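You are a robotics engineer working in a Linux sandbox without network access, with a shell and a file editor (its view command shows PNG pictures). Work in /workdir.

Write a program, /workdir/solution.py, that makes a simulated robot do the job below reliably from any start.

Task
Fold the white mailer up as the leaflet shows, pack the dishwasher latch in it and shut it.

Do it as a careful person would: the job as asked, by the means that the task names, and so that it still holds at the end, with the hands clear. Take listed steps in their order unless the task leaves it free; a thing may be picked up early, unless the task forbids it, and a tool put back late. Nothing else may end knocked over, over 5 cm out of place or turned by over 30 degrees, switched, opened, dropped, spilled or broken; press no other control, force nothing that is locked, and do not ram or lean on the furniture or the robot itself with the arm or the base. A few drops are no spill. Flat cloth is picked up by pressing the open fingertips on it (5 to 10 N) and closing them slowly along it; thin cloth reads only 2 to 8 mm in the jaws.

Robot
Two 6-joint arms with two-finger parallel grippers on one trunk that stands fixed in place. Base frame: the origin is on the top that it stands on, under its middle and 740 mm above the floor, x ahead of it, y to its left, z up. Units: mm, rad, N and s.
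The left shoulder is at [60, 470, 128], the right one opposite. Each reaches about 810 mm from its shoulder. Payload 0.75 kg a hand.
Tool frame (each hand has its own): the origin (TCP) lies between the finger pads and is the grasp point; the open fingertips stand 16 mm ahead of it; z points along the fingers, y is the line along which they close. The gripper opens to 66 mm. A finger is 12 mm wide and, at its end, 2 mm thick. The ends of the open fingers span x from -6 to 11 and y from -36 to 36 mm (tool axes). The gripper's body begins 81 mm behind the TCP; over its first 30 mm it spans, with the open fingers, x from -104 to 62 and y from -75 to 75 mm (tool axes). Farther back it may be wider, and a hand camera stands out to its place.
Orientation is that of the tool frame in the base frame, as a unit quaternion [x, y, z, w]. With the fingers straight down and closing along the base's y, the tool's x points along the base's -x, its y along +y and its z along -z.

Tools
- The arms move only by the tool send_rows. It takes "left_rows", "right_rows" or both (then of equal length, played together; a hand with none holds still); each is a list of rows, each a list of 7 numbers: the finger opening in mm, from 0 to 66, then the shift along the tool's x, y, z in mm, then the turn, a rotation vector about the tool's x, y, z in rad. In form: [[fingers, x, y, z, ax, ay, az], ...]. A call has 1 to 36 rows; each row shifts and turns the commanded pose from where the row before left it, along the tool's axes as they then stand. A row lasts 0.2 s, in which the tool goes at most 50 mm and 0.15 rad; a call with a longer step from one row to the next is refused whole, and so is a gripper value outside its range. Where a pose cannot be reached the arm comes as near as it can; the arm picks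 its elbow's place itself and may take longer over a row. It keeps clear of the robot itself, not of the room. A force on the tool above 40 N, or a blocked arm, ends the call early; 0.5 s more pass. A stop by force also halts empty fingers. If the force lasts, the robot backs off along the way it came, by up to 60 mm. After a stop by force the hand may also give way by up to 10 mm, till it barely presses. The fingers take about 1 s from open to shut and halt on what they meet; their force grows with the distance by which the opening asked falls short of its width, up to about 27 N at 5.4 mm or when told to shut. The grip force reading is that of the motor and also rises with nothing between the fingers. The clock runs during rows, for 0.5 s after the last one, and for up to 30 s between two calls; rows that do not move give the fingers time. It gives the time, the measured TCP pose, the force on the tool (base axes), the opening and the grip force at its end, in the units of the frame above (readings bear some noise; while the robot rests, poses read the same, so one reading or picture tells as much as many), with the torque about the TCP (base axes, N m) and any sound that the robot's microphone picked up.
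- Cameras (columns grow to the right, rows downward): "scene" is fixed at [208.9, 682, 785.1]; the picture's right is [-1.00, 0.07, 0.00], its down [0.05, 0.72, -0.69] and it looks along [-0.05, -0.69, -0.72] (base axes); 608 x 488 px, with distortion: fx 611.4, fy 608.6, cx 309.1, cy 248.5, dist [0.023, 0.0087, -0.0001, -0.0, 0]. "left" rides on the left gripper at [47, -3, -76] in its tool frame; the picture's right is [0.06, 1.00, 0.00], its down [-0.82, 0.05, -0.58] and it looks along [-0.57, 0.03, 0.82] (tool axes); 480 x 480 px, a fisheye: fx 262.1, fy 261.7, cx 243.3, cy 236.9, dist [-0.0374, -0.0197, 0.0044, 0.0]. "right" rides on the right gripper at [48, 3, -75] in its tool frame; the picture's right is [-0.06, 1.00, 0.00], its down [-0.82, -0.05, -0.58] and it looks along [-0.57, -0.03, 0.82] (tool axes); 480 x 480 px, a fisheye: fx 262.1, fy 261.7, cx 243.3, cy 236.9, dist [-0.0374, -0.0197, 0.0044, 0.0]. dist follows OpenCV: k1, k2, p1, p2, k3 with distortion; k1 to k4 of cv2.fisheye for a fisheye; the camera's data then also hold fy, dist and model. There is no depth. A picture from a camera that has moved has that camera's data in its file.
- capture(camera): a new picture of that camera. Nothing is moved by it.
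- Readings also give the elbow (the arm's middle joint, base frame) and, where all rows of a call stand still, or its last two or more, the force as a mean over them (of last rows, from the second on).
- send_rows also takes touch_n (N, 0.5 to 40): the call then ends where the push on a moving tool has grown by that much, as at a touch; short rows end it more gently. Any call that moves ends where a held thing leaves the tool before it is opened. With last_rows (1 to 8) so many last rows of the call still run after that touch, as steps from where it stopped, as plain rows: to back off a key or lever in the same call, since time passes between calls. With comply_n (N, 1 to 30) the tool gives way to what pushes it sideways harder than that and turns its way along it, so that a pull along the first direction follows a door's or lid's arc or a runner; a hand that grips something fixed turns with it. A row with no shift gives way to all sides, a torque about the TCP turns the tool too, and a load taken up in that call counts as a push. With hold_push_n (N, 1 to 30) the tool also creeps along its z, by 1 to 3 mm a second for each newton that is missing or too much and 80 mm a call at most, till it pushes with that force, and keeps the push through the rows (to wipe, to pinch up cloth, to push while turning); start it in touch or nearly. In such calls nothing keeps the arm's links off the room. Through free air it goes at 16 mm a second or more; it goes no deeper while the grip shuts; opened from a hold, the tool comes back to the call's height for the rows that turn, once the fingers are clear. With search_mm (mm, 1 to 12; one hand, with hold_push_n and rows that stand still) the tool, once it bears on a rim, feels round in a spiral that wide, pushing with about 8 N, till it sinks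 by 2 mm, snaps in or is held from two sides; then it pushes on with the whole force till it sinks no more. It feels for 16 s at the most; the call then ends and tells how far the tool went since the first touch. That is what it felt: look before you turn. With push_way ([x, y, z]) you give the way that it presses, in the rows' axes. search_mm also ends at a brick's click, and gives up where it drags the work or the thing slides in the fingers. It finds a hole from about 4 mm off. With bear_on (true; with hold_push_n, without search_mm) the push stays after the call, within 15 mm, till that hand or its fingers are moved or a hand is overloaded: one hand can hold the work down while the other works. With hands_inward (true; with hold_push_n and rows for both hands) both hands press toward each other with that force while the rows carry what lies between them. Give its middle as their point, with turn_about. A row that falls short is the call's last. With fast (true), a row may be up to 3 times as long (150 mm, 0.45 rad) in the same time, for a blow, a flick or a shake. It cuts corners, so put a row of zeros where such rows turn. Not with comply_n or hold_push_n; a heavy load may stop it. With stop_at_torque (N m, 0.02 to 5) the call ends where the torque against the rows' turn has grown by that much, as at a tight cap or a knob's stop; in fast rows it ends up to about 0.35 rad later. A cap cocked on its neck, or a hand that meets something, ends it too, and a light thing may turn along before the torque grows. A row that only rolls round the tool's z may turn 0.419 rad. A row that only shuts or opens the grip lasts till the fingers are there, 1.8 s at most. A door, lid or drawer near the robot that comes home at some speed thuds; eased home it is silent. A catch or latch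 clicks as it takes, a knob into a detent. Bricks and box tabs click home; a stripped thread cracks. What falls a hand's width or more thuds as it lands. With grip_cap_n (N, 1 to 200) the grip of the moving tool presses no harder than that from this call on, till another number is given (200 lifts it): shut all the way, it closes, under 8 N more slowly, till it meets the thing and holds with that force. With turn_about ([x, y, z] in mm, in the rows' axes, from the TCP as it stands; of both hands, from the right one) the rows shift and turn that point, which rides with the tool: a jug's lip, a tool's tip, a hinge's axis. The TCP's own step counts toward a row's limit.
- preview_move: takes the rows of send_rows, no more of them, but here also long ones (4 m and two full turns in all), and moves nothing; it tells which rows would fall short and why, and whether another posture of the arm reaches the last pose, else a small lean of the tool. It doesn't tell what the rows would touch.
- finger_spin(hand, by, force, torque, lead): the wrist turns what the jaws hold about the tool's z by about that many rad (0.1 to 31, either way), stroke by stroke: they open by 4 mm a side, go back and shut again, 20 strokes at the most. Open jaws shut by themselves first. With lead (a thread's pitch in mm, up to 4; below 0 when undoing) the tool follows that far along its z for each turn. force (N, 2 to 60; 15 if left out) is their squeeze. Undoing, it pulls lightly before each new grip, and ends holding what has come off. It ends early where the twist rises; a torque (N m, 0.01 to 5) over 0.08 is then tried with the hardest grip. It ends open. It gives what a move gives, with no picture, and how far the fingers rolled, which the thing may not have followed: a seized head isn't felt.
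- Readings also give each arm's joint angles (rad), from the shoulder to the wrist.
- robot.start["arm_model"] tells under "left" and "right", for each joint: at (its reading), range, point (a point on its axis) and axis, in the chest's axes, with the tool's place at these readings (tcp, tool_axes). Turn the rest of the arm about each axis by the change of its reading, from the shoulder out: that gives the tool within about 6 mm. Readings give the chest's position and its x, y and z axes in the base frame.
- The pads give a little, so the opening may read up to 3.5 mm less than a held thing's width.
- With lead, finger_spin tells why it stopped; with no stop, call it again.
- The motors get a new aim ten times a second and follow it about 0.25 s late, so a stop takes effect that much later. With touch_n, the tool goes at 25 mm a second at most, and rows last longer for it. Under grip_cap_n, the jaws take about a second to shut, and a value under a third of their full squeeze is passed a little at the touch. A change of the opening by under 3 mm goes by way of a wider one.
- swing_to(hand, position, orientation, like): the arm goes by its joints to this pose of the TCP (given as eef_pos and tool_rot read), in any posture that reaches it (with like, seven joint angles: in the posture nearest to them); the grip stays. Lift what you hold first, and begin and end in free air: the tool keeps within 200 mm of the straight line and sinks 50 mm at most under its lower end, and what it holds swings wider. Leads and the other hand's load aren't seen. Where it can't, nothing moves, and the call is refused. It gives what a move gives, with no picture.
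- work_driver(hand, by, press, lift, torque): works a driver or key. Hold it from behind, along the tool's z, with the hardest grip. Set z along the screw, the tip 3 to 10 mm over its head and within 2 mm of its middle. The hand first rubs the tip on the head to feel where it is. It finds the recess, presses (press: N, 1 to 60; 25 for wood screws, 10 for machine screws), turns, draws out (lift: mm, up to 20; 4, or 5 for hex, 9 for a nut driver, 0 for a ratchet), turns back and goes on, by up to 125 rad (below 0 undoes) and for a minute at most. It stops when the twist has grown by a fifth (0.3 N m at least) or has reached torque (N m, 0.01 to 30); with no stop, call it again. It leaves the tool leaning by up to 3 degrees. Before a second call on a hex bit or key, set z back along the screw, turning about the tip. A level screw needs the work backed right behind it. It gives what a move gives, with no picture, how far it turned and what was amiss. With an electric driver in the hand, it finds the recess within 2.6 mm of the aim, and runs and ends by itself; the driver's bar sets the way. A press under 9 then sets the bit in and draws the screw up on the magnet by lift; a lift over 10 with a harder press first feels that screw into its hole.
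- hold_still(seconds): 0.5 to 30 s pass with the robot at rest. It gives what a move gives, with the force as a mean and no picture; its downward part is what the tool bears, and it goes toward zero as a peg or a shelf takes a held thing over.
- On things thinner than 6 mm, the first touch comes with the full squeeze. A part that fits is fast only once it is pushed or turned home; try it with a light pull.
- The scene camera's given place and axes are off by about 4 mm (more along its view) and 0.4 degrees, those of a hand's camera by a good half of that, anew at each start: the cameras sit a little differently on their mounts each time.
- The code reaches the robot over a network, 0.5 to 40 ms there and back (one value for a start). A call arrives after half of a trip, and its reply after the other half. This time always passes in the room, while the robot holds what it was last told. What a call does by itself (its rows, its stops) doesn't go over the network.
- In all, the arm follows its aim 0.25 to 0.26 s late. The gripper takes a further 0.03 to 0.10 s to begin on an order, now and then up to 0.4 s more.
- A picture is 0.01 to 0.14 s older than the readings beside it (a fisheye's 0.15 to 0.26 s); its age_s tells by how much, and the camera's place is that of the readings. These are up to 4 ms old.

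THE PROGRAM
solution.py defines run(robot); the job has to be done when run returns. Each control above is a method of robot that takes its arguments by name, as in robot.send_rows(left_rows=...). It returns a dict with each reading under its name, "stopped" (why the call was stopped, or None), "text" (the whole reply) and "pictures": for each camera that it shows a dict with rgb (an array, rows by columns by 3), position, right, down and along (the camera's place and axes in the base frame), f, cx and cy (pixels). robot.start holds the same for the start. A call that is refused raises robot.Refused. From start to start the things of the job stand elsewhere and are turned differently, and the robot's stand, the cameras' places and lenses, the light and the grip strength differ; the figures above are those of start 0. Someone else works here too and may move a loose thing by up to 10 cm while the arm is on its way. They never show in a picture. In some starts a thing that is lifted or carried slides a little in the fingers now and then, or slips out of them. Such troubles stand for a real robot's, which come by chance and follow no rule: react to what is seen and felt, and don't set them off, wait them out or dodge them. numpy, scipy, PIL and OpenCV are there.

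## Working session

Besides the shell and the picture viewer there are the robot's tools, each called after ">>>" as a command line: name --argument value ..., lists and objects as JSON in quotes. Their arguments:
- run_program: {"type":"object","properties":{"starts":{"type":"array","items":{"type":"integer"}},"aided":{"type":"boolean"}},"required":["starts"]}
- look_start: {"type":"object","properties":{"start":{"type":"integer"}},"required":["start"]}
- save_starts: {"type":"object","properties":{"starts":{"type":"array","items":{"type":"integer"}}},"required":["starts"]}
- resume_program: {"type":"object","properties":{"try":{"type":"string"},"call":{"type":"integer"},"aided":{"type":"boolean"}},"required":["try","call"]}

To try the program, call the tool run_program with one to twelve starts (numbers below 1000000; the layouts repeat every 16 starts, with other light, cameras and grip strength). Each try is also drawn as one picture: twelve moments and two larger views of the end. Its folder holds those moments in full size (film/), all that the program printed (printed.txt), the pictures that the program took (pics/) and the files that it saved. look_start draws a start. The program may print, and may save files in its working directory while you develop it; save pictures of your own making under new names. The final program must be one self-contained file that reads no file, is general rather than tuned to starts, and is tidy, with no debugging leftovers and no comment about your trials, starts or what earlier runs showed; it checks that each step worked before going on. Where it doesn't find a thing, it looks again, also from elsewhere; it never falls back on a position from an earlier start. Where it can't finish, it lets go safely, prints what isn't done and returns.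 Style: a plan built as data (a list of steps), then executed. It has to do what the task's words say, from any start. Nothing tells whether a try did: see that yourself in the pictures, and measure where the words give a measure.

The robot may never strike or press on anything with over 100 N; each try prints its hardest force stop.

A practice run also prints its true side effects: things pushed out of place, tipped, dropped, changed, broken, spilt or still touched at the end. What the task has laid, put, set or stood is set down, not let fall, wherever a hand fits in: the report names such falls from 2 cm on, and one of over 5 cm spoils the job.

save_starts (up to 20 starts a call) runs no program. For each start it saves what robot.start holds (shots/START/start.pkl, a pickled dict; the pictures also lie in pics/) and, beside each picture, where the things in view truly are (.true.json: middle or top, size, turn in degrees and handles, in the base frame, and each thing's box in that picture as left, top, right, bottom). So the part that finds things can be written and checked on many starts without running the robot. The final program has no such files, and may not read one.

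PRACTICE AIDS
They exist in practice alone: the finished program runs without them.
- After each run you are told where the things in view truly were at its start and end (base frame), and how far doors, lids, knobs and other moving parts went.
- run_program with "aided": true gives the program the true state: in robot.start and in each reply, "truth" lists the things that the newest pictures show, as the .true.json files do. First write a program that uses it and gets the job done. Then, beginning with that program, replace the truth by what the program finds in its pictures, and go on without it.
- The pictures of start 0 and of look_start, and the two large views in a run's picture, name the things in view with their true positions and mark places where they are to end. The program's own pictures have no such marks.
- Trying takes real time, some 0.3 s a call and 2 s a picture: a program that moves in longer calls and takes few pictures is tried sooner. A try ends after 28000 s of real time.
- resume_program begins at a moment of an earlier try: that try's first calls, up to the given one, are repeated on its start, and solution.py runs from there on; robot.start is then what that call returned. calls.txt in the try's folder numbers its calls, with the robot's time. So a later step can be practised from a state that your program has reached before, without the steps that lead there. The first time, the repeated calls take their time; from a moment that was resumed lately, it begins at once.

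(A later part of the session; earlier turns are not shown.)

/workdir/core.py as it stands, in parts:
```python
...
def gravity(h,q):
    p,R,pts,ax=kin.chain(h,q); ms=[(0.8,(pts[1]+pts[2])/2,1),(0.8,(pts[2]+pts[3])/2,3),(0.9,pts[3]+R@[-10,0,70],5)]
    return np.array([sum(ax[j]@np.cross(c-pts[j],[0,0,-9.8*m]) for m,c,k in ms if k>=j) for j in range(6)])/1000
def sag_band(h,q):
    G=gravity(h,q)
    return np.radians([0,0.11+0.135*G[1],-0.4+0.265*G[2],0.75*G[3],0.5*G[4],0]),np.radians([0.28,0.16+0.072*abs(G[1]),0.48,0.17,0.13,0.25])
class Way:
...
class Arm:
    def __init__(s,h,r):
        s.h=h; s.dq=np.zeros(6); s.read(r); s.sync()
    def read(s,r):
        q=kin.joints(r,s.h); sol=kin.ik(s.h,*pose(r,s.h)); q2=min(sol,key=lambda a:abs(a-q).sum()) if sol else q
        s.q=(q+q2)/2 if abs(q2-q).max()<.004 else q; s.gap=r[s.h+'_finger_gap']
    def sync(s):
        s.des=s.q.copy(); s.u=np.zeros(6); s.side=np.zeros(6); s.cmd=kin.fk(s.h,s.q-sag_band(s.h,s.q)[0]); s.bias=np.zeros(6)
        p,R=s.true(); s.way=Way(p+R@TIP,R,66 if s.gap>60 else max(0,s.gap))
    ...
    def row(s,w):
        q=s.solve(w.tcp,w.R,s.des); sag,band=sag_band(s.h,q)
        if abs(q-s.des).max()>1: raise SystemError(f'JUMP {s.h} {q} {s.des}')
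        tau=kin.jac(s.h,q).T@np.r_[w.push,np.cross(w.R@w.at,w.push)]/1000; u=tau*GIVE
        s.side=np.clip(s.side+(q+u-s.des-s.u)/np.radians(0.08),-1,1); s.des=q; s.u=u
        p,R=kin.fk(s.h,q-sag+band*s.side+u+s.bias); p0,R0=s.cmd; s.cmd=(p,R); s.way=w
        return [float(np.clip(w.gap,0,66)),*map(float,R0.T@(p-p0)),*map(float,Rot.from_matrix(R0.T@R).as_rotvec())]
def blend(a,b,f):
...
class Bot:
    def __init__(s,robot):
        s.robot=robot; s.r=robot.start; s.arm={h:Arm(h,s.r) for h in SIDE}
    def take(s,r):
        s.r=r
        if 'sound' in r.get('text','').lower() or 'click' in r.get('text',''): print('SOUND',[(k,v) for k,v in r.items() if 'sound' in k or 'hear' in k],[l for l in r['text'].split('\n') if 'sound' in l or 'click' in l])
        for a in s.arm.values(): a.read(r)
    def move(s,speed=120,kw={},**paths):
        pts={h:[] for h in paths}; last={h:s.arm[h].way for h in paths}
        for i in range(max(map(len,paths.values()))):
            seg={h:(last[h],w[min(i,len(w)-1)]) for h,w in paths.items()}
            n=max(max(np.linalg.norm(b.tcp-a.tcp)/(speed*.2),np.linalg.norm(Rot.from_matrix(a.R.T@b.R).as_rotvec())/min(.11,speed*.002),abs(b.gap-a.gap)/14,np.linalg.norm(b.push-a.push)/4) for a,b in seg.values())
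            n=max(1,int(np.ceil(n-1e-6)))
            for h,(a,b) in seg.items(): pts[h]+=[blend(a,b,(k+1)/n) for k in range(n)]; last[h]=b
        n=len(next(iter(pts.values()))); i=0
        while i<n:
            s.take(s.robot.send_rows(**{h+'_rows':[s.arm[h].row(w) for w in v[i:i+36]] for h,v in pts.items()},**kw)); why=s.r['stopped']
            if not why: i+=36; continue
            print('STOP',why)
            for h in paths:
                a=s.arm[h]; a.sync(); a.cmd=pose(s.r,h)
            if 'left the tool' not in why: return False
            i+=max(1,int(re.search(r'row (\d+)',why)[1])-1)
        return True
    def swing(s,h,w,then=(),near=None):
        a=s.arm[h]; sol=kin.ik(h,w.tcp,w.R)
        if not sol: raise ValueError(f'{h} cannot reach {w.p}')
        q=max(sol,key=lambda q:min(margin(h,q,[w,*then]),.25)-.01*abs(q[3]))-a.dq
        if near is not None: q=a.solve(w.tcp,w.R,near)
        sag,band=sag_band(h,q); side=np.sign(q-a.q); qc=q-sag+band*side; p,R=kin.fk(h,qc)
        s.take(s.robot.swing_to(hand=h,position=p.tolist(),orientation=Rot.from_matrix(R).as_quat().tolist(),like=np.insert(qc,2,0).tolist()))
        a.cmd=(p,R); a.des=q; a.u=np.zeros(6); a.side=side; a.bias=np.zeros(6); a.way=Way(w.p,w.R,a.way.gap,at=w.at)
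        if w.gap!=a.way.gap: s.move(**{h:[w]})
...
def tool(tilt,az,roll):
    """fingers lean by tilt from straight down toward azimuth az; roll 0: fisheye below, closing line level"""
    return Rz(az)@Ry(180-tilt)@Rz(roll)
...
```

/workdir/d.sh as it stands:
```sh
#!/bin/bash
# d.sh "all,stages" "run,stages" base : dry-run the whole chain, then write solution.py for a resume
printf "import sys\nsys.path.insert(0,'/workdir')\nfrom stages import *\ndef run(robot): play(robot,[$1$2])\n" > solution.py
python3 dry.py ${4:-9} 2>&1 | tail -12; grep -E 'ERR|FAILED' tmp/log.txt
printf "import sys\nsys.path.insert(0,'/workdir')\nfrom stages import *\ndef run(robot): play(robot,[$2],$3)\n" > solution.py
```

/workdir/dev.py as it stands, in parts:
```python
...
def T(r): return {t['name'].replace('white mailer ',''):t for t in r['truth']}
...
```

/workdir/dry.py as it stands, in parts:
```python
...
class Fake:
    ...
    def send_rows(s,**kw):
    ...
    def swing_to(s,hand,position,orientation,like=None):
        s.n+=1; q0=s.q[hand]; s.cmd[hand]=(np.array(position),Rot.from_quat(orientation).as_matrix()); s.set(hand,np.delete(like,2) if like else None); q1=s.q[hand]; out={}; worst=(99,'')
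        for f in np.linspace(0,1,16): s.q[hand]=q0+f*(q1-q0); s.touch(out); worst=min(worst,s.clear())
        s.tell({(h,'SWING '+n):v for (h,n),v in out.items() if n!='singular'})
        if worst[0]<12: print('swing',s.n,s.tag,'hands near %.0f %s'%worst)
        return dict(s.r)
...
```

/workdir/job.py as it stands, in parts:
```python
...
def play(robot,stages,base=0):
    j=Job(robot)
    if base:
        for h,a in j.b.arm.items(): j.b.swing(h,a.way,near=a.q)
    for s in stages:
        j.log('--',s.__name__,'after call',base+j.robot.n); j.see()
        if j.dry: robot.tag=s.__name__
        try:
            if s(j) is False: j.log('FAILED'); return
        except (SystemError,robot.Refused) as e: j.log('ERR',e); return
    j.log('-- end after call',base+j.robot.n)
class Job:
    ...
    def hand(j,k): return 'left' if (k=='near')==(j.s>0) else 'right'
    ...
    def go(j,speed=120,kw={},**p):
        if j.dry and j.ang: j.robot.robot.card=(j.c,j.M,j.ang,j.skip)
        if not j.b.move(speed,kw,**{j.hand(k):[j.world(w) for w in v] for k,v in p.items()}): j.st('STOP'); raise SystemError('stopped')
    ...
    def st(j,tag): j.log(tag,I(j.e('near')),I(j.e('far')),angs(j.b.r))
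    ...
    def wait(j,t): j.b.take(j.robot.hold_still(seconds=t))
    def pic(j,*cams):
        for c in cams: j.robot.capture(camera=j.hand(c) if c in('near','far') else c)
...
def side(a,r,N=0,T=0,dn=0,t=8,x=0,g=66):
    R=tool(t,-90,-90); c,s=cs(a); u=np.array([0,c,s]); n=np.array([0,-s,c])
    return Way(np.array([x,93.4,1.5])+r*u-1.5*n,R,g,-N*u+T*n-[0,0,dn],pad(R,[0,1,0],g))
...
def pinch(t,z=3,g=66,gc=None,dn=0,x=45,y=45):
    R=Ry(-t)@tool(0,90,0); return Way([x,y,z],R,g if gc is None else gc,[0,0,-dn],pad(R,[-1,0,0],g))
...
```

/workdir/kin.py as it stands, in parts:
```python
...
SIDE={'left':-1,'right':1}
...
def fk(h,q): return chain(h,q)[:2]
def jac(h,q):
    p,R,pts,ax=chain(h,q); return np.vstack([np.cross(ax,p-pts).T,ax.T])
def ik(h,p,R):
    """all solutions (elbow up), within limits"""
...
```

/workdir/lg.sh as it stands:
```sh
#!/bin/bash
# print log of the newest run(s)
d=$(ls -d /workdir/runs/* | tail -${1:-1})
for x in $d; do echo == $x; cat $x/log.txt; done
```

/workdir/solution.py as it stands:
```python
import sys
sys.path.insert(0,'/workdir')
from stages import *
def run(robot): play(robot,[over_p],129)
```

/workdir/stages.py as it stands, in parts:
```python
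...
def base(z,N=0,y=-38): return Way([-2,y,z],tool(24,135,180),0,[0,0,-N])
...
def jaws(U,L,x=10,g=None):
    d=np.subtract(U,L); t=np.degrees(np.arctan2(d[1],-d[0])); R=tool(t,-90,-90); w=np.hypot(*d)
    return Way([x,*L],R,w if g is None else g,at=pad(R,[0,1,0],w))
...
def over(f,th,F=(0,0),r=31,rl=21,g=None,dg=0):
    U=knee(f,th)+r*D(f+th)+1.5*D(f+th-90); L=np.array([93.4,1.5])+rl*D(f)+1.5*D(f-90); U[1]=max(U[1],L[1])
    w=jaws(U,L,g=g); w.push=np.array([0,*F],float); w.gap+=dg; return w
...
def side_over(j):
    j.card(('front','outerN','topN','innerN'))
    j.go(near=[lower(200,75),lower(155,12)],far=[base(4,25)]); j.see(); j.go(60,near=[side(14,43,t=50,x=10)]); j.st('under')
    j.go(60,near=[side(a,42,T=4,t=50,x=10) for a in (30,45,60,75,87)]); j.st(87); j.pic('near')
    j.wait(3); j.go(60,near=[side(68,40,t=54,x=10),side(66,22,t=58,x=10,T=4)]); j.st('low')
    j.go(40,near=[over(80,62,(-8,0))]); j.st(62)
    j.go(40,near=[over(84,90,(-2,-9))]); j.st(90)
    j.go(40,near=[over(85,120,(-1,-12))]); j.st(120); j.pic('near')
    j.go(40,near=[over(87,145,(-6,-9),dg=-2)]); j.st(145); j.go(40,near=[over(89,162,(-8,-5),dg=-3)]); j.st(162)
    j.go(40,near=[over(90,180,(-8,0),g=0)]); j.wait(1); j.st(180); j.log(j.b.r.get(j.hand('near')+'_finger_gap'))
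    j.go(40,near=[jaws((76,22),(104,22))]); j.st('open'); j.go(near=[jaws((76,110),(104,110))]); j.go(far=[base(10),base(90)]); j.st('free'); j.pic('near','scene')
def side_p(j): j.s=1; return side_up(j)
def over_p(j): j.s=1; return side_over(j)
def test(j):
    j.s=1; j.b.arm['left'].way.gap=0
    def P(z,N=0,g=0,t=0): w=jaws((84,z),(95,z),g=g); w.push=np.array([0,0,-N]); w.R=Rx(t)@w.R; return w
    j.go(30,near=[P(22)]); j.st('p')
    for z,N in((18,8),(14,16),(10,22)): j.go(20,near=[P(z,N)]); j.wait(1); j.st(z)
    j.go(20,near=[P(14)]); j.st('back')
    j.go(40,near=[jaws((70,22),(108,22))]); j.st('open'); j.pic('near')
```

```bash
cd /workdir; ./lg.sh | cut -c1-140
```

```text
== /workdir/runs/051_start9
-- over_p after call 132
under [-0 -0 0] [-4 -4 1] (215,-110) y-24 BW=82 FW=82 LBE=-6 RBE=99 RFE=79 ROW=20 RWT=58
87 [2 2 -1] [-3 -4 0] (215,-110) y-24 BW=82 FW=81 LBE=-6 RBE=99 RFE=88 ROW=84 RWT=58
low [4 4 11] [-3 -4 0] (215,-110) y-24 BW=82 FW=81 LBE=-6 RBE=99 RFE=88 ROW=66 RWT=58
62 [9 17 -2] [-2 -5 0] (217,-112) y-26 BW=82 FW=81 LBE=-6 RBE=99 RFE=88 RIW=5 ROW=40 RWT=82
90 [6 13 -9] [-2 -5 0] (217,-112) y-26 BW=82 FW=81 LBE=-6 RBE=99 RFE=95 RIW=10 ROW=40 RWT=107
120 [6 4 -1] [-2 -5 0] (217,-112) y-26 BW=88 FW=87 LBE=-6 RBE=154 RFE=152 RIW=73 ROW=59 RWT=49
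145 [5 0 1] [-2 -5 0] (217,-112) y-26 BW=93 FW=93 LBE=-6 L=-3 RBE=163 RFE=163 RIW=118 RLW=-2 ROW=68
162 [3 -0 3] [-2 -5 0] (217,-112) y-25 BW=93 FW=93 LBE=-6 L=-3 RBE=161 RFE=162 RIW=110 RLW=-2 ROW=71 RWT=7
180 [1 -6 2] [-2 -5 0] (216,-112) y-25 BW=93 FW=93 LBE=-6 L=-3 RBE=160 RFE=162 RIW=109 RLW=-2 ROW=72 RWT=8
44.2
open [2 -6 3] [-2 -5 0] (216,-112) y-25 BW=92 FW=93 LBE=-6 L=-2 RBE=160 RFE=162 RIW=109 RLW=-2 ROW=72 RWT=8
STOP [0 0 0] [-3 3 10] (219,-108) y-24 t5 BW=85 FW=85 LBE=-6 LOW=2 LWT=2 RBE=100 RFE=100 RIW=108 RLW=-2 ROW=67 RWT=10
ERR stopped
```

```bash
cd /workdir; python3 - <<'E'
s=open('stages.py').read()
a=s.index("    j.wait(3); j.go(60,near=[side(68,40"); b=s.index("    j.go(40,near=[over(85,120")
s=s[:a]+'''    j.go(40,near=[over(86,64,(-6,0),rl=40)]); j.st(64)
    j.go(40,near=[over(85,82,(-4,-6),rl=35)]); j.st(82)
    j.go(40,near=[over(84,98,(-1,-11))]); j.st(98)
'''+s[b:]
s=s.replace("for a in (30,45,60,75,87)]); j.st(87); j.pic('near')","for a in (30,45,60,75,88)]); j.st(87)")
open('stages.py','w').write(s)
E
./d.sh "to_edge,front_up,to_a,back_up,back_over,to_b,ears_p,side_p," "over_p" 129 | tail -2
```

```text
call 107 over_p L.finger1_3-fear+ 4
dry ok 111 calls
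```

>>> resume_program --try "050_start9" --call 129 --aided true

```text
start 9: the program ran to its end; ended at 320 s after 22 calls; force stops 0; side effects: none; picture: runs/052_start9/film.png
truly, at the start (base frame, mm): white mailer middle [239.0, -42.0, 2.0], turned 101.0 degrees; dishwasher latch middle [283.0, 200.0, 12.0], turned 150.0 degrees; white mailer inside top [235.0, -43.0, 3.0], turned 101.0 degrees; white mailer left front ear middle [340.0, -138.0, 2.0], turned to -0.0 degrees (shut 90.0, open 0.0); white mailer left outer wall middle [262.0, -159.0, 2.0], turned to -0.0 degrees (shut 90.0, open 0.0); white mailer front wall middle [319.0, -26.0, 2.0], turned to 0.0 degrees (shut 90.0, open 0.0); white mailer left wall top middle [268.0, -187.0, 2.0], turned to 0.0 degrees (shut 90.0, open 0.0); white mailer left inner wall middle [273.0, -215.0, 2.0], turned to 0.0 degrees (shut 90.0, open 0.0); white mailer left back ear middle [182.0, -170.0, 2.0], turned to 0.0 degrees (shut 90.0, open 0.0); white mailer right front ear middle [295.0, 86.0, 2.0], turned to -0.0 degrees (shut 90.0, open 0.0); white mailer back wall middle [158.0, -58.0, 2.0], turned to -0.0 degrees (shut 90.0, open 0.0); white mailer right inner wall middle [204.0, 131.0, 2.0], turned to 0.0 degrees (shut 90.0, open 0.0); white mailer right wall top middle [209.0, 103.0, 2.0], turned to 0.0 degrees (shut 90.0, open 0.0); white mailer right outer wall middle [215.0, 75.0, 2.0], turned to -0.0 degrees (shut 90.0, open 0.0); white mailer left lid wing middle [98.0, -173.0, 2.0], turned to 0.0 degrees (shut 90.0, open 0.0); white mailer lid middle [79.0, -74.0, 2.0], turned to -0.0 degrees (shut 90.0, open 0.0)
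truly, at the end (base frame, mm): white mailer middle [219.0, -105.0, 2.0], turned 66.0 degrees; dishwasher latch middle [283.0, 200.0, 12.0], turned 150.0 degrees; white mailer inside top [216.0, -103.0, 3.0], turned 66.0 degrees; white mailer lid middle [157.0, -77.0, 107.0], turned to 0.8 degrees (shut 90.0, open 0.0); white mailer right lid wing middle [198.0, 15.0, 108.0], turned to 1.4 degrees (shut 90.0, open 0.0); white mailer right inner wall middle [260.0, -12.0, 56.0], turned to 49.3 degrees (shut 90.0, open 0.0); white mailer left lid wing middle [118.0, -169.0, 109.0], turned to 4.4 degrees (shut 90.0, open 0.0); white mailer tuck flap middle [150.0, -74.0, 183.0], turned to 0.1 degrees (shut 90.0, open 0.0); white mailer right wall top middle [270.0, 10.0, 44.0], turned to 59.2 degrees (shut 90.0, open 0.0); white mailer right front ear middle [288.0, -36.0, 29.0], turned to 88.6 degrees (shut 90.0, open 0.0); white mailer front wall middle [274.0, -129.0, 27.0], turned to 83.0 degrees (shut 90.0, open 0.0); white mailer back wall middle [165.0, -81.0, 27.0], turned to 83.4 degrees (shut 90.0, open 0.0); white mailer right back ear middle [224.0, -8.0, 28.0], turned to 88.7 degrees (shut 90.0, open 0.0); white mailer right outer wall middle [264.0, -4.0, 21.0], turned to 49.9 degrees (shut 90.0, open 0.0); white mailer left front ear middle [228.0, -233.0, 26.0], turned to -0.8 degrees (shut 90.0, open 0.0); white mailer left back ear middle [117.0, -184.0, 25.0], turned to -5.7 degrees (shut 90.0, open 0.0)
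truly, parts that move: white mailer left front ear turns from 90 (shut) to 0 (open) degrees: -0 at the start, -0.8 to -0 on the way, -0.8 at the end; white mailer left outer wall turns from 90 (shut) to 0 (open) degrees: -0 at the start, -0 to 2.6 on the way, 0.8 at the end; white mailer front wall turns from 90 (shut) to 0 (open) degrees: 0 at the start, 0 to 83.4 on the way, 83 at the end; white mailer left wall top turns from 90 (shut) to 0 (open) degrees: 0 at the start, 0 to 1.3 on the way, 1.2 at the end; white mailer left inner wall turns from 90 (shut) to 0 (open) degrees: 0 at the start, 0 to 1.2 on the way, 1.2 at the end; white mailer left back ear turns from 90 (shut) to 0 (open) degrees: 0 at the start, -5.7 to 0 on the way, -5.7 at the end; white mailer right front ear turns from 90 (shut) to 0 (open) degrees: -0 at the start, -0 to 97.6 on the way, 88.6 at the end; white mailer back wall turns from 90 (shut) to 0 (open) degrees: -0 at the start, -0 to 85.4 on the way, 83.4 at the end
STOP stopped in row 3 (left hand): the held thing left the tool; the commanded pose is now the measured one
STOP stopped in row 3 (left hand): the held thing left the tool; the commanded pose is now the measured one
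```

```bash
cd /workdir; ./lg.sh | cut -c1-140
```

```text
== /workdir/runs/052_start9
-- over_p after call 132
under [0 0 -0] [-3 -4 0] (215,-110) y-24 BW=82 FW=82 LBE=-6 RBE=99 RFE=79 ROW=20 RWT=58
87 [2 2 -0] [-4 -4 0] (215,-110) y-24 BW=82 FW=81 LBE=-6 RBE=99 RFE=88 ROW=85 RWT=58
64 [3 -1 2] [-4 -4 0] (215,-110) y-24 BW=82 FW=81 LBE=-6 RBE=99 RFE=92 ROW=87 RWT=58
82 [0 1 -3] [-4 -4 0] (215,-110) y-24 BW=82 FW=81 LBE=-6 RBE=99 RFE=92 RIW=4 ROW=82 RWT=85
98 [-1 -1 -2] [-4 -4 0] (215,-110) y-24 BW=82 FW=81 LBE=-6 RBE=99 RFE=93 RIW=23 ROW=84 RWT=80
120 [-0 -2 2] [-3 -4 0] (215,-110) y-24 BW=85 FW=81 LBE=-6 RBE=109 RFE=97 RIW=47 ROW=91 RWT=67
145 [2 -0 2] [-3 -4 1] (216,-111) y-25 BW=85 FW=82 LBE=-6 RBE=90 RFE=90 RIW=66 ROW=88 RWT=80
162 [3 -0 9] [-3 -4 2] (217,-111) y-24 t2 BW=84 FW=83 LBE=-6 LOW=2 RBE=89 RFE=89 RIW=80 ROW=89 RWT=85
180 [3 -4 11] [-3 -3 3] (218,-111) y-25 t3 BW=84 FW=83 LBE=-6 LOW=3 RBE=89 RFE=89 RIW=92 ROW=89 RWT=77
13.4
open [3 0 14] [-3 -3 3] (219,-106) y-24 BW=84 FW=83 LBE=-6 LLW=4 RBE=89 RFE=89 RIW=65 ROW=86 RWT=72
free [4 2 17] [-0 10 20] (219,-105) y-24 BW=83 FW=83 LBE=-6 LLW=4 RBE=89 RFE=89 RIW=49 ROW=50 RWT=59
-- end after call 151
```

```bash
cd /workdir
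python3 - <<'E'
s=open('core.py').read()
s=s.replace("        for a in s.arm.values(): a.read(r)\n","        for a in s.arm.values(): a.read(r)\n        s.hist.append(({k:v for k,v in r.items() if k not in('pictures','truth')},{h:a.cmd for h,a in s.arm.items()})); pickle.dump(s.hist,open('hist.pkl','wb'))\n")
s=s.replace("s.robot=robot; s.r=robot.start; s.arm=","s.hist=[]; s.robot=robot; s.r=robot.start; s.arm=")
open('core.py','w').write(s)
s=open('stages.py').read()
a=s.index("def test(j)")
s=s[:a]+'''def test(j):
    r=j.robot.preview_move(left_rows=[[30,0,0,0,0,0,0]]); j.log({k:v for k,v in r.items() if k not in('truth',)})
    j.log(j.b.arm['left'].cmd)
'''
open('stages.py','w').write(s)
E
./d.sh "" "test,side_p,over_p" 102 >/dev/null; cat solution.py
```

```text
import sys
sys.path.insert(0,'/workdir')
from stages import *
def run(robot): play(robot,[test,side_p,over_p],102)
```

>>> resume_program --try "047_start9" --call 102 --aided true

```text
start 9: the program ran to its end; ended at 320 s after 47 calls; force stops 0; side effects: none; picture: runs/053_start9/film.png
truly, at the start (base frame, mm): white mailer middle [239.0, -42.0, 2.0], turned 101.0 degrees; dishwasher latch middle [283.0, 200.0, 12.0], turned 150.0 degrees; white mailer inside top [235.0, -43.0, 3.0], turned 101.0 degrees; white mailer left front ear middle [340.0, -138.0, 2.0], turned to -0.0 degrees (shut 90.0, open 0.0); white mailer left outer wall middle [262.0, -159.0, 2.0], turned to -0.0 degrees (shut 90.0, open 0.0); white mailer front wall middle [319.0, -26.0, 2.0], turned to 0.0 degrees (shut 90.0, open 0.0); white mailer left wall top middle [268.0, -187.0, 2.0], turned to 0.0 degrees (shut 90.0, open 0.0); white mailer left inner wall middle [273.0, -215.0,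 2.0], turned to 0.0 degrees (shut 90.0, open 0.0); white mailer left back ear middle [182.0, -170.0, 2.0], turned to 0.0 degrees (shut 90.0, open 0.0); white mailer right front ear middle [295.0, 86.0, 2.0], turned to -0.0 degrees (shut 90.0, open 0.0); white mailer back wall middle [158.0, -58.0, 2.0], turned to -0.0 degrees (shut 90.0, open 0.0); white mailer right inner wall middle [204.0, 131.0, 2.0], turned to 0.0 degrees (shut 90.0, open 0.0); white mailer right wall top middle [209.0, 103.0, 2.0], turned to 0.0 degrees (shut 90.0, open 0.0); white mailer right outer wall middle [215.0, 75.0, 2.0], turned to -0.0 degrees (shut 90.0, open 0.0); white mailer left lid wing middle [98.0, -173.0, 2.0], turned to 0.0 degrees (shut 90.0, open 0.0); white mailer lid middle [79.0, -74.0, 2.0], turned to -0.0 degrees (shut 90.0, open 0.0)
truly, at the end (base frame, mm): white mailer middle [218.0, -109.0, 2.0], turned 66.0 degrees; dishwasher latch middle [283.0, 200.0, 12.0], turned 150.0 degrees; white mailer inside top [214.0, -108.0, 3.0], turned 66.0 degrees; white mailer lid middle [156.0, -81.0, 107.0], turned to 0.7 degrees (shut 90.0, open 0.0); white mailer right inner wall middle [260.0, -17.0, 58.0], turned to 44.0 degrees (shut 90.0, open 0.0); white mailer right lid wing middle [198.0, 10.0, 108.0], turned to 1.4 degrees (shut 90.0, open 0.0); white mailer left lid wing middle [116.0, -173.0, 109.0], turned to 4.4 degrees (shut 90.0, open 0.0); white mailer right wall top middle [270.0, 4.0, 44.0], turned to 58.8 degrees (shut 90.0, open 0.0); white mailer tuck flap middle [150.0, -78.0, 183.0], turned to 0.1 degrees (shut 90.0, open 0.0); white mailer front wall middle [272.0, -134.0, 27.0], turned to 83.0 degrees (shut 90.0, open 0.0); white mailer back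 wall middle [164.0, -85.0, 27.0], turned to 83.7 degrees (shut 90.0, open 0.0); white mailer right front ear middle [287.0, -41.0, 29.0], turned to 87.6 degrees (shut 90.0, open 0.0); white mailer right outer wall middle [263.0, -9.0, 21.0], turned to 49.9 degrees (shut 90.0, open 0.0); white mailer right back ear middle [224.0, -12.0, 28.0], turned to 87.7 degrees (shut 90.0, open 0.0); white mailer left front ear middle [225.0, -238.0, 26.0], turned to -0.8 degrees (shut 90.0, open 0.0); white mailer left back ear middle [114.0, -188.0, 25.0], turned to -5.7 degrees (shut 90.0, open 0.0)
truly, parts that move: white mailer left front ear turns from 90 (shut) to 0 (open) degrees: -0 at the start, -0.8 to -0 on the way, -0.8 at the end; white mailer left outer wall turns from 90 (shut) to 0 (open) degrees: -0 at the start, -0 to 2.4 on the way, 0.9 at the end; white mailer front wall turns from 90 (shut) to 0 (open) degrees: 0 at the start, 0 to 87 on the way, 83 at the end; white mailer left wall top turns from 90 (shut) to 0 (open) degrees: 0 at the start, 0 to 1.7 on the way, 1.1 at the end; white mailer left inner wall turns from 90 (shut) to 0 (open) degrees: 0 at the start, 0 to 0 on the way, 0 at the end; white mailer left back ear turns from 90 (shut) to 0 (open) degrees: 0 at the start, -5.7 to 0 on the way, -5.7 at the end; white mailer right front ear turns from 90 (shut) to 0 (open) degrees: -0 at the start, -0 to 96.3 on the way, 87.6 at the end; white mailer back wall turns from 90 (shut) to 0 (open) degrees: -0 at the start, -0 to 87.3 on the way, 83.7 at the end
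STOP stopped in row 3 (left hand): the held thing left the tool; the commanded pose is now the measured one
STOP stopped in row 3 (left hand): the held thing left the tool; the commanded pose is now the measured one
```

```bash
cd /workdir; ./lg.sh | head -8| cut -c1-1200;  ./lg.sh | tail -12| cut -c1-140; python3 - <<'E'
import pickle,glob
H=pickle.load(open(sorted(glob.glob('runs/*/hist.pkl'))[-1],'rb'))
for i,(r,c) in enumerate(H):
    if r['stopped']: print(i,r['text']); print([k for k in r]); break
E
```

```text
== /workdir/runs/053_start9
-- test after call 105
{'stopped': None, 'text': 'every row is in reach', 'every row is in reach': '', 'pictures': {}}
(array([304.2,  83.5, 121.8]), array([[-0.3, -0.9, -0.3],
       [-0.6,  0.4, -0.7],
       [ 0.8, -0. , -0.6]]))
-- side_p after call 106
lifted [-1 -1 -1] [-1 -1 -1] (214,-108) y-24 t8 BW=83 FW=82 LBE=-6 LLW=4 LOW=2 LWT=2 RBE=99 RFE=76
87 [2 2 0] [-3 -4 0] (215,-110) y-24 BW=82 FW=81 LBE=-6 LLW=4 RBE=99 RFE=88 ROW=85 RWT=58
64 [1 -2 2] [-2 -4 0] (215,-110) y-24 BW=82 FW=81 LBE=-6 LLW=4 RBE=99 RFE=91 ROW=87 RWT=58
82 [0 1 -2] [-3 -4 0] (215,-110) y-24 BW=82 FW=81 LBE=-6 LLW=4 RBE=99 RFE=91 RIW=4 ROW=82 RWT=84
98 [-1 -0 -2] [-3 -4 0] (215,-110) y-24 BW=83 FW=81 LBE=-6 LLW=4 RBE=100 RFE=89 RIW=24 ROW=83 RWT=80
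120 [-0 -2 3] [-2 -4 1] (215,-110) y-24 BW=87 FW=81 LBE=-6 LLW=4 RBE=112 RFE=96 RIW=43 ROW=91 RWT=70
145 [2 -2 4] [-2 -4 1] (216,-111) y-25 BW=85 FW=83 LBE=-6 RBE=92 RFE=90 RIW=53 ROW=88 RWT=84
162 [2 -7 13] [-2 -3 2] (214,-119) y-25 BW=84 FW=84 LBE=-6 RBE=89 RFE=89 RIW=71 ROW=88 RWT=88
180 [2 -9 17] [-2 -3 2] (214,-117) y-24 t1 BW=84 FW=84 LBE=-6 RBE=89 RFE=89 RIW=82 ROW=89 RWT=83
12.5
open [3 -4 18] [-2 -3 2] (217,-113) y-24 BW=84 FW=84 LBE=-6 RBE=89 RFE=89 RIW=60 ROW=86 RWT=74
free [4 3 16] [0 9 14] (218,-109) y-24 BW=84 FW=83 LBE=-6 LLW=4 RBE=88 RFE=88 RIW=44 ROW=50 RWT=59
-- end after call 149
31 time_s: 306.1
left_eef_pos: [259.6, -37.5, 51.0]
left_tool_rot: [0.211, 0.945, -0.243, -0.048]
left_ft_force: [0.6, -3.8, 1.8]
left_wrist_torque: [0.16, 0.03, -0.08]
left_finger_gap: 39.4
left_finger_force: 2.1
left_joint angles: [1.054, 0.56, 0.0, 1.438, 0.517, 0.897, 0.337]
left_elbow: [164.0, 287.0, 350.2]
right_eef_pos: [194.9, -154.7, 16.8]
right_tool_rot: [0.547, 0.813, 0.115, -0.163]
right_ft_force: [0.2, -1.2, 4.4]
right_wrist_torque: [-0.01, -0.09, -0.01]
right_finger_gap: 0.0
right_finger_force: 23.6
right_joint angles: [0.979, 0.096, 0.0, 2.299, 0.609, 0.592, 1.676]
right_elbow: [109.0, -397.1, 421.0]
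left joints allow a turn about the tool's z of: [3.316, -2.618]
chest position: [0.1, 0.2, 128.0]
chest axes: [[1.0, 0.0, 0.0001], [0.0, 1.0, 0.0], [-0.0001, 0.0, 1.0]]
stopped in row 3 (left hand): the held thing left the tool; the commanded pose is now the measured one
['stopped', 'text', 'time_s', 'left_eef_pos', 'left_tool_rot', 'left_ft_force', 'left_wrist_torque', 'left_finger_gap', 'left_finger_force', 'left_joint angles', 'left_elbow', 'right_eef_pos', 'right_tool_rot', 'right_ft_force', 'right_wrist_torque', 'right_finger_gap', 'right_finger_force', 'right_joint angles', 'right_elbow', "left joints allow a turn about the tool's z of", 'chest position', 'chest axes', 'stopped in row 3 (left hand)']
```

```bash
cd /workdir; cat > t6.py <<'E'
import pickle,glob,sys
from core import *
np.set_printoptions(precision=3,suppress=True)
X=[];Y=[]
for f in sys.argv[1:]:
  H=pickle.load(open(f,'rb'))
  for i,(r,c) in enumerate(H):
    if r['stopped']: break
    if i<2 or not 'left_ft_force' in r: continue
    for h in SIDE:
        a=Arm(h,r); q=a.q; qc=min(kin.ik(h,*c[h]),key=lambda x:abs(x-q).sum())
        if abs(qc-q).max()>.2: continue
        tau=kin.jac(h,q).T@np.r_[r[h+'_ft_force'],1000*np.array(r[h+'_wrist_torque'])]/1000
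        X.append(np.stack([tau,gravity(h,q),np.ones(6)],1)); Y.append(np.degrees(qc-q))
X=np.array(X);Y=np.array(Y); print(len(X))
for j in range(6):
    c=np.linalg.lstsq(X[:,j],Y[:,j],rcond=None)[0]; print(j,c,'res',(X[:,j]@c-Y[:,j]).std().round(3),'raw',Y[:,j].std().round(3))
E
python3 t6.py runs/053_start9/hist.pkl; python3 - <<'E'
import pickle
H=pickle.load(open('/workdir/runs/053_start9/hist.pkl','rb'))
for i,(r,c) in enumerate(H[28:],28): print(i,r['time_s'],r['left_eef_pos'],c['left'][0].round(1),r['left_ft_force'],r['left_finger_gap'],r['left_finger_force'],r['stopped'] and 'STOP')
E
```

```text
55
0 [-0.272  0.     0.129] res 0.32 raw 0.352
1 [-0.245  0.009 -0.709] res 0.408 raw 0.976
2 [-0.23  -0.431  0.988] res 0.113 raw 0.803
3 [-0.613 -1.172 -0.116] res 0.275 raw 0.526
4 [-0.006 -1.4   -0.12 ] res 0.279 raw 0.307
5 [-1.601 -1.505 -0.065] res 0.3 raw 0.321
28 302.2 [265.2, -31.5, 71.7] [262.4 -39.2  82.3] [-2.7, 7.9, 1.4] 45.4 0.8 None
29 303.2 [262.8, -32.7, 61.0] [259.7 -38.6  68.2] [-4.4, 7.4, 1.0] 45.4 0.6 None
30 304.6 [261.2, -33.0, 48.8] [262.5 -28.5  42.8] [1.5, -3.8, 7.6] 47.7 3.4 None
31 306.1 [259.6, -37.5, 51.0] [258.7 -35.8  42.9] [0.6, -3.8, 1.8] 39.4 2.1 STOP
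32 307.4 [260.4, -36.8, 49.4] [256.2 -31.3  37.5] [2.8, -2.6, 7.7] 40.0 1.8 None
33 309.0 [262.0, -39.2, 47.0] [256.5 -43.3  45.1] [-3.6, 9.8, 1.1] 29.1 1.5 None
34 310.4 [263.1, -41.8, 45.0] [255.4 -47.3  47.8] [3.3, -7.8, 0.0] 20.8 1.2 STOP
35 311.8 [260.0, -43.7, 53.0] [255.4 -47.3  47.8] [1.5, 0.4, 0.9] 15.7 4.6 None
36 313.3 [259.9, -41.5, 56.9] [262.3 -41.6  63.5] [2.6, -11.5, -2.4] 12.5 28.1 None
37 314.8 [260.0, -41.3, 57.2] [262.3 -41.6  63.5] [3.2, -10.2, -2.5] 12.5 28.4 None
38 315.7 [263.0, -37.4, 57.9] [266.  -33.3  47.9] [-0.3, -2.6, 3.9] 28.5 0.5 None
39 317.1 [266.1, -31.2, 141.8] [266.5 -34.5 151.9] [-0.9, 0.0, -4.1] 28.2 0.1 None
40 319.9 [266.6, -31.5, 144.2] [266.5 -34.5 151.9] [-1.5, -0.1, -3.3] 28.2 0.0 None
```

```bash
cd /workdir; python3 - <<'E'
s=open('core.py').read()
s=s.replace("        return [float(np.clip(w.gap,0,66)),","        if abs(w.gap-s.g)>3.1 or w.gap in(0,66): s.g=float(np.clip(w.gap,0,66))\n        return [s.g,")
s=s.replace("s.h=h; s.dq=np.zeros(6); s.read(r); s.sync()","s.h=h; s.dq=np.zeros(6); s.read(r); s.sync(); s.g=float(s.way.gap)")
a=s.index("        n=len(next(iter(pts.values()))); i=0"); b=s.index("    def swing(s")
s=s[:a]+'''        n=len(next(iter(pts.values()))); i=0
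        while i<n:
            before={h:a.way for h,a in s.arm.items()}
            s.take(s.robot.send_rows(**{h+'_rows':[s.arm[h].row(w) for w in v[i:i+36]] for h,v in pts.items()},**kw)); why=s.r['stopped']
            if not why: i+=36; continue
            print('STOP',why[:60]); s.anchor()
            if 'left the tool' not in why: return False
            i+=max(1,int(re.search(r'row (\\d+)',why)[1])-1)
            idle={h:[w] for h,w in before.items() if h not in paths}
            if idle: s.move(**idle)
        return True
    def anchor(s):
        for h,a in s.arm.items():
            a.sync(); a.cmd=p,R=kin.fk(h,qc:=a.q-sag_band(h,a.q)[0])
            s.take(s.robot.swing_to(hand=h,position=p.tolist(),orientation=Rot.from_matrix(R).as_quat().tolist(),like=np.insert(qc,2,0).tolist()))
'''+s[b:]
s=s.replace("; pickle.dump(s.hist,open('hist.pkl','wb'))","")
s=s.replace("        s.hist.append(({k:v for k,v in r.items() if k not in('pictures','truth')},{h:a.cmd for h,a in s.arm.items()}))\n","")
open('core.py','w').write(s)
s=open('job.py').read()
s=s.replace("    if base:\n        for h,a in j.b.arm.items(): j.b.swing(h,a.way,near=a.q)\n","    if base: j.b.anchor()\n")
open('job.py','w').write(s)
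s=open('stages.py').read()
s=s.replace("over(86,64,(-6,0),rl=40)","over(86,64,(-5,0),rl=40,g=46)").replace("over(85,82,(-4,-6),rl=35)","over(85,82,(-3,-4),rl=35,g=46)").replace("over(84,98,(-1,-11))","over(84,98,(-1,-8),g=46)")
s=s.replace("over(85,120,(-1,-12))","over(84,120,(-1,-9))").replace("over(87,145,(-6,-9),dg=-2)","over(87,145,(-4,-7),dg=-2)").replace("over(89,162,(-8,-5),dg=-3)","over(89,162,(-6,-5),dg=-3)").replace("over(90,180,(-8,0),g=0)","over(90,180,(-5,-3),g=0)")
open('stages.py','w').write(s)
E
./d.sh "to_edge,front_up,to_a,back_up,back_over,to_b,ears_p,side_p," "over_p" 129 | tail -2
```

```text
call 107 over_p L.finger1_3-fear+ 4
dry ok 111 calls
```

>>> resume_program --try "050_start9" --call 129 --aided true

```text
start 9: the program ran to its end; ended at 318 s after 20 calls; force stops 0; side effects: none; picture: runs/054_start9/film.png
truly, at the start (base frame, mm): white mailer middle [239.0, -42.0, 2.0], turned 101.0 degrees; dishwasher latch middle [283.0, 200.0, 12.0], turned 150.0 degrees; white mailer inside top [235.0, -43.0, 3.0], turned 101.0 degrees; white mailer left front ear middle [340.0, -138.0, 2.0], turned to -0.0 degrees (shut 90.0, open 0.0); white mailer left outer wall middle [262.0, -159.0, 2.0], turned to -0.0 degrees (shut 90.0, open 0.0); white mailer front wall middle [319.0, -26.0, 2.0], turned to 0.0 degrees (shut 90.0, open 0.0); white mailer left wall top middle [268.0, -187.0, 2.0], turned to 0.0 degrees (shut 90.0, open 0.0); white mailer left inner wall middle [273.0, -215.0, 2.0], turned to 0.0 degrees (shut 90.0, open 0.0); white mailer left back ear middle [182.0, -170.0, 2.0], turned to 0.0 degrees (shut 90.0, open 0.0); white mailer right front ear middle [295.0, 86.0, 2.0], turned to -0.0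 degrees (shut 90.0, open 0.0); white mailer back wall middle [158.0, -58.0, 2.0], turned to -0.0 degrees (shut 90.0, open 0.0); white mailer right inner wall middle [204.0, 131.0, 2.0], turned to 0.0 degrees (shut 90.0, open 0.0); white mailer right wall top middle [209.0, 103.0, 2.0], turned to 0.0 degrees (shut 90.0, open 0.0); white mailer right outer wall middle [215.0, 75.0, 2.0], turned to -0.0 degrees (shut 90.0, open 0.0); white mailer left lid wing middle [98.0, -173.0, 2.0], turned to 0.0 degrees (shut 90.0, open 0.0); white mailer lid middle [79.0, -74.0, 2.0], turned to -0.0 degrees (shut 90.0, open 0.0)
truly, at the end (base frame, mm): white mailer middle [216.0, -111.0, 2.0], turned 66.0 degrees; dishwasher latch middle [283.0, 200.0, 12.0], turned 150.0 degrees; white mailer inside top [212.0, -109.0, 3.0], turned 66.0 degrees; white mailer right inner wall middle [257.0, -18.0, 59.0], turned to 43.3 degrees (shut 90.0, open 0.0); white mailer right lid wing middle [196.0, 8.0, 109.0], turned to 1.4 degrees (shut 90.0, open 0.0); white mailer lid middle [155.0, -84.0, 107.0], turned to 0.9 degrees (shut 90.0, open 0.0); white mailer left lid wing middle [115.0, -176.0, 109.0], turned to 4.4 degrees (shut 90.0, open 0.0); white mailer right wall top middle [267.0, 3.0, 44.0], turned to 59.1 degrees (shut 90.0, open 0.0); white mailer right front ear middle [285.0, -42.0, 29.0], turned to 87.8 degrees (shut 90.0, open 0.0); white mailer front wall middle [270.0, -135.0, 27.0], turned to 83.0 degrees (shut 90.0, open 0.0); white mailer right outer wall middle [261.0, -10.0, 21.0], turned to 49.6 degrees (shut 90.0, open 0.0); white mailer back wall middle [162.0, -87.0, 27.0], turned to 84.1 degrees (shut 90.0, open 0.0); white mailer right back ear middle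 [221.0, -14.0, 28.0], turned to 89.3 degrees (shut 90.0, open 0.0); white mailer left front ear middle [224.0, -240.0, 26.0], turned to -0.8 degrees (shut 90.0, open 0.0); white mailer tuck flap middle [149.0, -81.0, 183.0], turned to 0.1 degrees (shut 90.0, open 0.0); white mailer left back ear middle [113.0, -190.0, 25.0], turned to -5.7 degrees (shut 90.0, open 0.0)
truly, parts that move: white mailer left front ear turns from 90 (shut) to 0 (open) degrees: -0 at the start, -0.8 to -0 on the way, -0.8 at the end; white mailer left outer wall turns from 90 (shut) to 0 (open) degrees: -0 at the start, -0 to 1 on the way, 0.9 at the end; white mailer front wall turns from 90 (shut) to 0 (open) degrees: 0 at the start, 0 to 84.3 on the way, 83 at the end; white mailer left wall top turns from 90 (shut) to 0 (open) degrees: 0 at the start, 0 to 1.3 on the way, 1.2 at the end; white mailer left inner wall turns from 90 (shut) to 0 (open) degrees: 0 at the start, 0 to 0 on the way, 0 at the end; white mailer left back ear turns from 90 (shut) to 0 (open) degrees: 0 at the start, -5.7 to 0 on the way, -5.7 at the end; white mailer right front ear turns from 90 (shut) to 0 (open) degrees: -0 at the start, -0 to 107.1 on the way, 87.8 at the end; white mailer back wall turns from 90 (shut) to 0 (open) degrees: -0 at the start, -0 to 84.3 on the way, 84.1 at the end
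```

```bash
cd /workdir; ./lg.sh | cut -c1-140
```

```text
== /workdir/runs/054_start9
-- over_p after call 132
under [0 -0 1] [-4 -4 0] (215,-110) y-24 BW=82 FW=82 LBE=-6 RBE=99 RFE=79 ROW=20 RWT=58
87 [2 1 -1] [-3 -4 0] (215,-110) y-24 BW=82 FW=81 LBE=-6 RBE=99 RFE=88 ROW=86 RWT=58
64 [2 -1 2] [-3 -4 0] (215,-110) y-24 BW=82 FW=81 LBE=-6 RBE=99 RFE=93 ROW=86 RWT=60
82 [1 1 -1] [-4 -4 0] (215,-110) y-24 BW=82 FW=81 LBE=-6 RBE=99 RFE=93 RIW=4 ROW=82 RWT=82
98 [0 2 -2] [-4 -4 0] (215,-110) y-24 BW=83 FW=82 LBE=-6 RBE=100 RFE=102 RIW=30 ROW=88 RWT=75
120 [-0 -4 2] [-4 -4 0] (215,-110) y-24 BW=83 FW=84 LBE=-6 RBE=103 RFE=107 RIW=38 ROW=92 RWT=72
145 [-0 0 -2] [-4 -4 0] (215,-110) y-24 BW=84 FW=84 LBE=-6 RBE=91 RFE=91 RIW=62 ROW=89 RWT=89
162 [-1 -0 -2] [-4 -4 0] (215,-110) y-24 BW=84 FW=84 LBE=-6 RBE=90 RFE=90 RIW=71 ROW=89 RWT=91
180 [-1 -4 -1] [-3 -4 0] (215,-110) y-24 BW=84 FW=83 LBE=-6 RBE=90 RFE=90 RIW=87 ROW=90 RWT=80
16.0
open [-0 -2 0] [-3 -4 0] (215,-110) y-24 BW=84 FW=83 LBE=-6 RBE=89 RFE=89 RIW=75 ROW=88 RWT=83
free [1 -1 1] [1 -1 0] (216,-111) y-24 BW=84 FW=83 LBE=-6 LLW=4 RBE=89 RFE=88 RIW=43 ROW=50 RWT=59
-- end after call 149
```

```bash
cd /workdir; python3 - <<'E'
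s=open('stages.py').read()
a=s.index("    j.go(40,near=[over(87,145"); b=s.index("def side_p")
s=s[:a]+'''    def pinch(z,g,y=96,F=(0,0)): w=jaws((y-max(g,10),z),(y,z),g=g); w.push=np.array([0,*F],float); return w
    j.go(40,near=[pinch(21,27,F=(-4,-7))]); j.st(145); j.go(40,near=[pinch(9,27,F=(-4,-8))]); j.st(162)
    j.go(40,near=[pinch(9,0,94,F=(-3,-3))]); j.wait(2); j.st(180); j.log(j.b.r.get(j.hand('near')+'_finger_gap'))
    j.go(40,near=[pinch(10,24,102)]); j.st('open'); j.go(near=[pinch(110,24,102)]); j.go(far=[base(10),base(90)]); j.st('free'); j.pic('near','scene')
'''+s[b:]
open('stages.py','w').write(s)
E
./d.sh "to_edge,front_up,to_a,back_up,back_over,to_b,ears_p,side_p," "over_p" 129 | tail -3
```

```text
call 108 over_p L.finger-1_3-fear+ -3
call 109 over_p L.finger-1_3-fear+ 2
dry ok 111 calls
```

>>> resume_program --try "050_start9" --call 129 --aided true

```text
start 9: the program ran to its end; ended at 320 s after 20 calls; force stops 0; side effects: none; picture: runs/055_start9/film.png
truly, at the start (base frame, mm): white mailer middle [239.0, -42.0, 2.0], turned 101.0 degrees; dishwasher latch middle [283.0, 200.0, 12.0], turned 150.0 degrees; white mailer inside top [235.0, -43.0, 3.0], turned 101.0 degrees; white mailer left front ear middle [340.0, -138.0, 2.0], turned to -0.0 degrees (shut 90.0, open 0.0); white mailer left outer wall middle [262.0, -159.0, 2.0], turned to -0.0 degrees (shut 90.0, open 0.0); white mailer front wall middle [319.0, -26.0, 2.0], turned to 0.0 degrees (shut 90.0, open 0.0); white mailer left wall top middle [268.0, -187.0, 2.0], turned to 0.0 degrees (shut 90.0, open 0.0); white mailer left inner wall middle [273.0, -215.0, 2.0], turned to 0.0 degrees (shut 90.0, open 0.0); white mailer left back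 ear middle [182.0, -170.0, 2.0], turned to 0.0 degrees (shut 90.0, open 0.0); white mailer right front ear middle [295.0, 86.0, 2.0], turned to -0.0 degrees (shut 90.0, open 0.0); white mailer back wall middle [158.0, -58.0, 2.0], turned to -0.0 degrees (shut 90.0, open 0.0); white mailer right inner wall middle [204.0, 131.0, 2.0], turned to 0.0 degrees (shut 90.0, open 0.0); white mailer right wall top middle [209.0, 103.0, 2.0], turned to 0.0 degrees (shut 90.0, open 0.0); white mailer right outer wall middle [215.0, 75.0, 2.0], turned to -0.0 degrees (shut 90.0, open 0.0); white mailer left lid wing middle [98.0, -173.0, 2.0], turned to 0.0 degrees (shut 90.0, open 0.0); white mailer lid middle [79.0, -74.0, 2.0], turned to -0.0 degrees (shut 90.0, open 0.0)
truly, at the end (base frame, mm): white mailer middle [216.0, -111.0, 2.0], turned 66.0 degrees; dishwasher latch middle [283.0, 200.0, 12.0], turned 150.0 degrees; white mailer inside top [212.0, -109.0, 3.0], turned 66.0 degrees; white mailer right wall top middle [253.0, -28.0, 53.0], turned to 79.7 degrees (shut 90.0, open 0.0); white mailer right lid wing middle [198.0, 7.0, 109.0], turned to 1.4 degrees (shut 90.0, open 0.0); white mailer lid middle [156.0, -84.0, 107.0], turned to 0.8 degrees (shut 90.0, open 0.0); white mailer left lid wing middle [116.0, -176.0, 109.0], turned to 4.4 degrees (shut 90.0, open 0.0); white mailer right inner wall middle [251.0, -32.0, 29.0], turned to 99.3 degrees (shut 90.0, open 0.0); white mailer front wall middle [270.0, -135.0, 27.0], turned to 84.2 degrees (shut 90.0, open 0.0); white mailer right outer wall middle [254.0, -25.0, 27.0], turned to 89.5 degrees (shut 90.0, open 0.0); white mailer right front ear middle [284.0, -43.0, 28.0], turned to 89.4 degrees (shut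 90.0, open 0.0); white mailer back wall middle [162.0, -87.0, 27.0], turned to 84.9 degrees (shut 90.0, open 0.0); white mailer right back ear middle [221.0, -15.0, 28.0], turned to 89.4 degrees (shut 90.0, open 0.0); white mailer left front ear middle [223.0, -240.0, 26.0], turned to -0.8 degrees (shut 90.0, open 0.0); white mailer tuck flap middle [151.0, -82.0, 184.0], turned to 0.1 degrees (shut 90.0, open 0.0); white mailer left back ear middle [113.0, -190.0, 25.0], turned to -5.7 degrees (shut 90.0, open 0.0)
truly, parts that move: white mailer left front ear turns from 90 (shut) to 0 (open) degrees: -0 at the start, -0.8 to -0 on the way, -0.8 at the end; white mailer left outer wall turns from 90 (shut) to 0 (open) degrees: -0 at the start, -0 to 1 on the way, 1 at the end; white mailer front wall turns from 90 (shut) to 0 (open) degrees: 0 at the start, 0 to 84.6 on the way, 84.2 at the end; white mailer left wall top turns from 90 (shut) to 0 (open) degrees: 0 at the start, 0 to 1.3 on the way, 1.2 at the end; white mailer left inner wall turns from 90 (shut) to 0 (open) degrees: 0 at the start, 0 to 0 on the way, 0 at the end; white mailer left back ear turns from 90 (shut) to 0 (open) degrees: 0 at the start, -5.7 to 0 on the way, -5.7 at the end; white mailer right front ear turns from 90 (shut) to 0 (open) degrees: -0 at the start, -0 to 94.2 on the way, 89.4 at the end; white mailer back wall turns from 90 (shut) to 0 (open) degrees: -0 at the start, -0 to 85.7 on the way, 84.9 at the end
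```

```bash
cd /workdir; ./lg.sh | cut -c1-140 | tail -9
```

```text
98 [0 1 -1] [-4 -4 0] (215,-110) y-24 BW=83 FW=81 LBE=-6 RBE=100 RFE=89 RIW=24 ROW=83 RWT=80
120 [0 -4 3] [-4 -4 0] (215,-110) y-24 BW=86 FW=82 LBE=-6 RBE=113 RFE=94 RIW=36 ROW=91 RWT=72
145 [-2 -1 -5] [-4 -4 0] (215,-110) y-24 BW=85 FW=84 LBE=-6 RBE=90 RFE=92 RIW=66 ROW=90 RWT=89
162 [-2 -0 -6] [-4 -4 0] (215,-110) y-24 BW=85 FW=85 LBE=-6 RBE=89 RFE=90 RIW=67 ROW=89 RWT=93
180 [-1 1 -6] [-3 -4 0] (215,-110) y-24 BW=85 FW=84 LBE=-6 RBE=90 RFE=90 RIW=110 ROW=90 RWT=71
8.6
open [-1 2 -3] [-3 -4 0] (215,-110) y-24 BW=85 FW=84 LBE=-6 RBE=90 RFE=89 RIW=100 ROW=90 RWT=79
free [1 1 3] [2 0 -0] (216,-111) y-24 BW=85 FW=84 LBE=-6 LLW=4 RBE=89 RFE=89 RIW=99 ROW=90 RWT=80
-- end after call 149
```

```bash
cd /workdir
python3 - <<'E'
s=open('core.py').read()
a=s.index("        if 'sound' in r.get"); b=s.index("        for a in s.arm.values(): a.read(r)")
s=s[:a]+'''        odd=[l for l in r.get('text','').split('\\n') if not re.match('time_s|left|right|chest|stopped',l)]
        if any(odd): print('ODD',r.get('time_s'),odd)
'''+s[b:]
open('core.py','w').write(s)
s=open('stages.py').read()
a=s.index("def test(j)")
s=s[:a]+'''def test(j):
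    j.s=1
    def P(z,N=0): return Way([0,90,z],tool(0,-90,-90),0,[0,0,-N])
    j.go(near=[P(100),P(62)])
    for N in(10,20,28): j.go(20,near=[P(54,N)]); j.wait(1); j.st(N)
    j.go(near=[P(60),P(110)]); j.st('free'); j.pic('near')
'''
open('stages.py','w').write(s)
E
./d.sh "" "test" 149 >/dev/null
```

```text
(no output)
```

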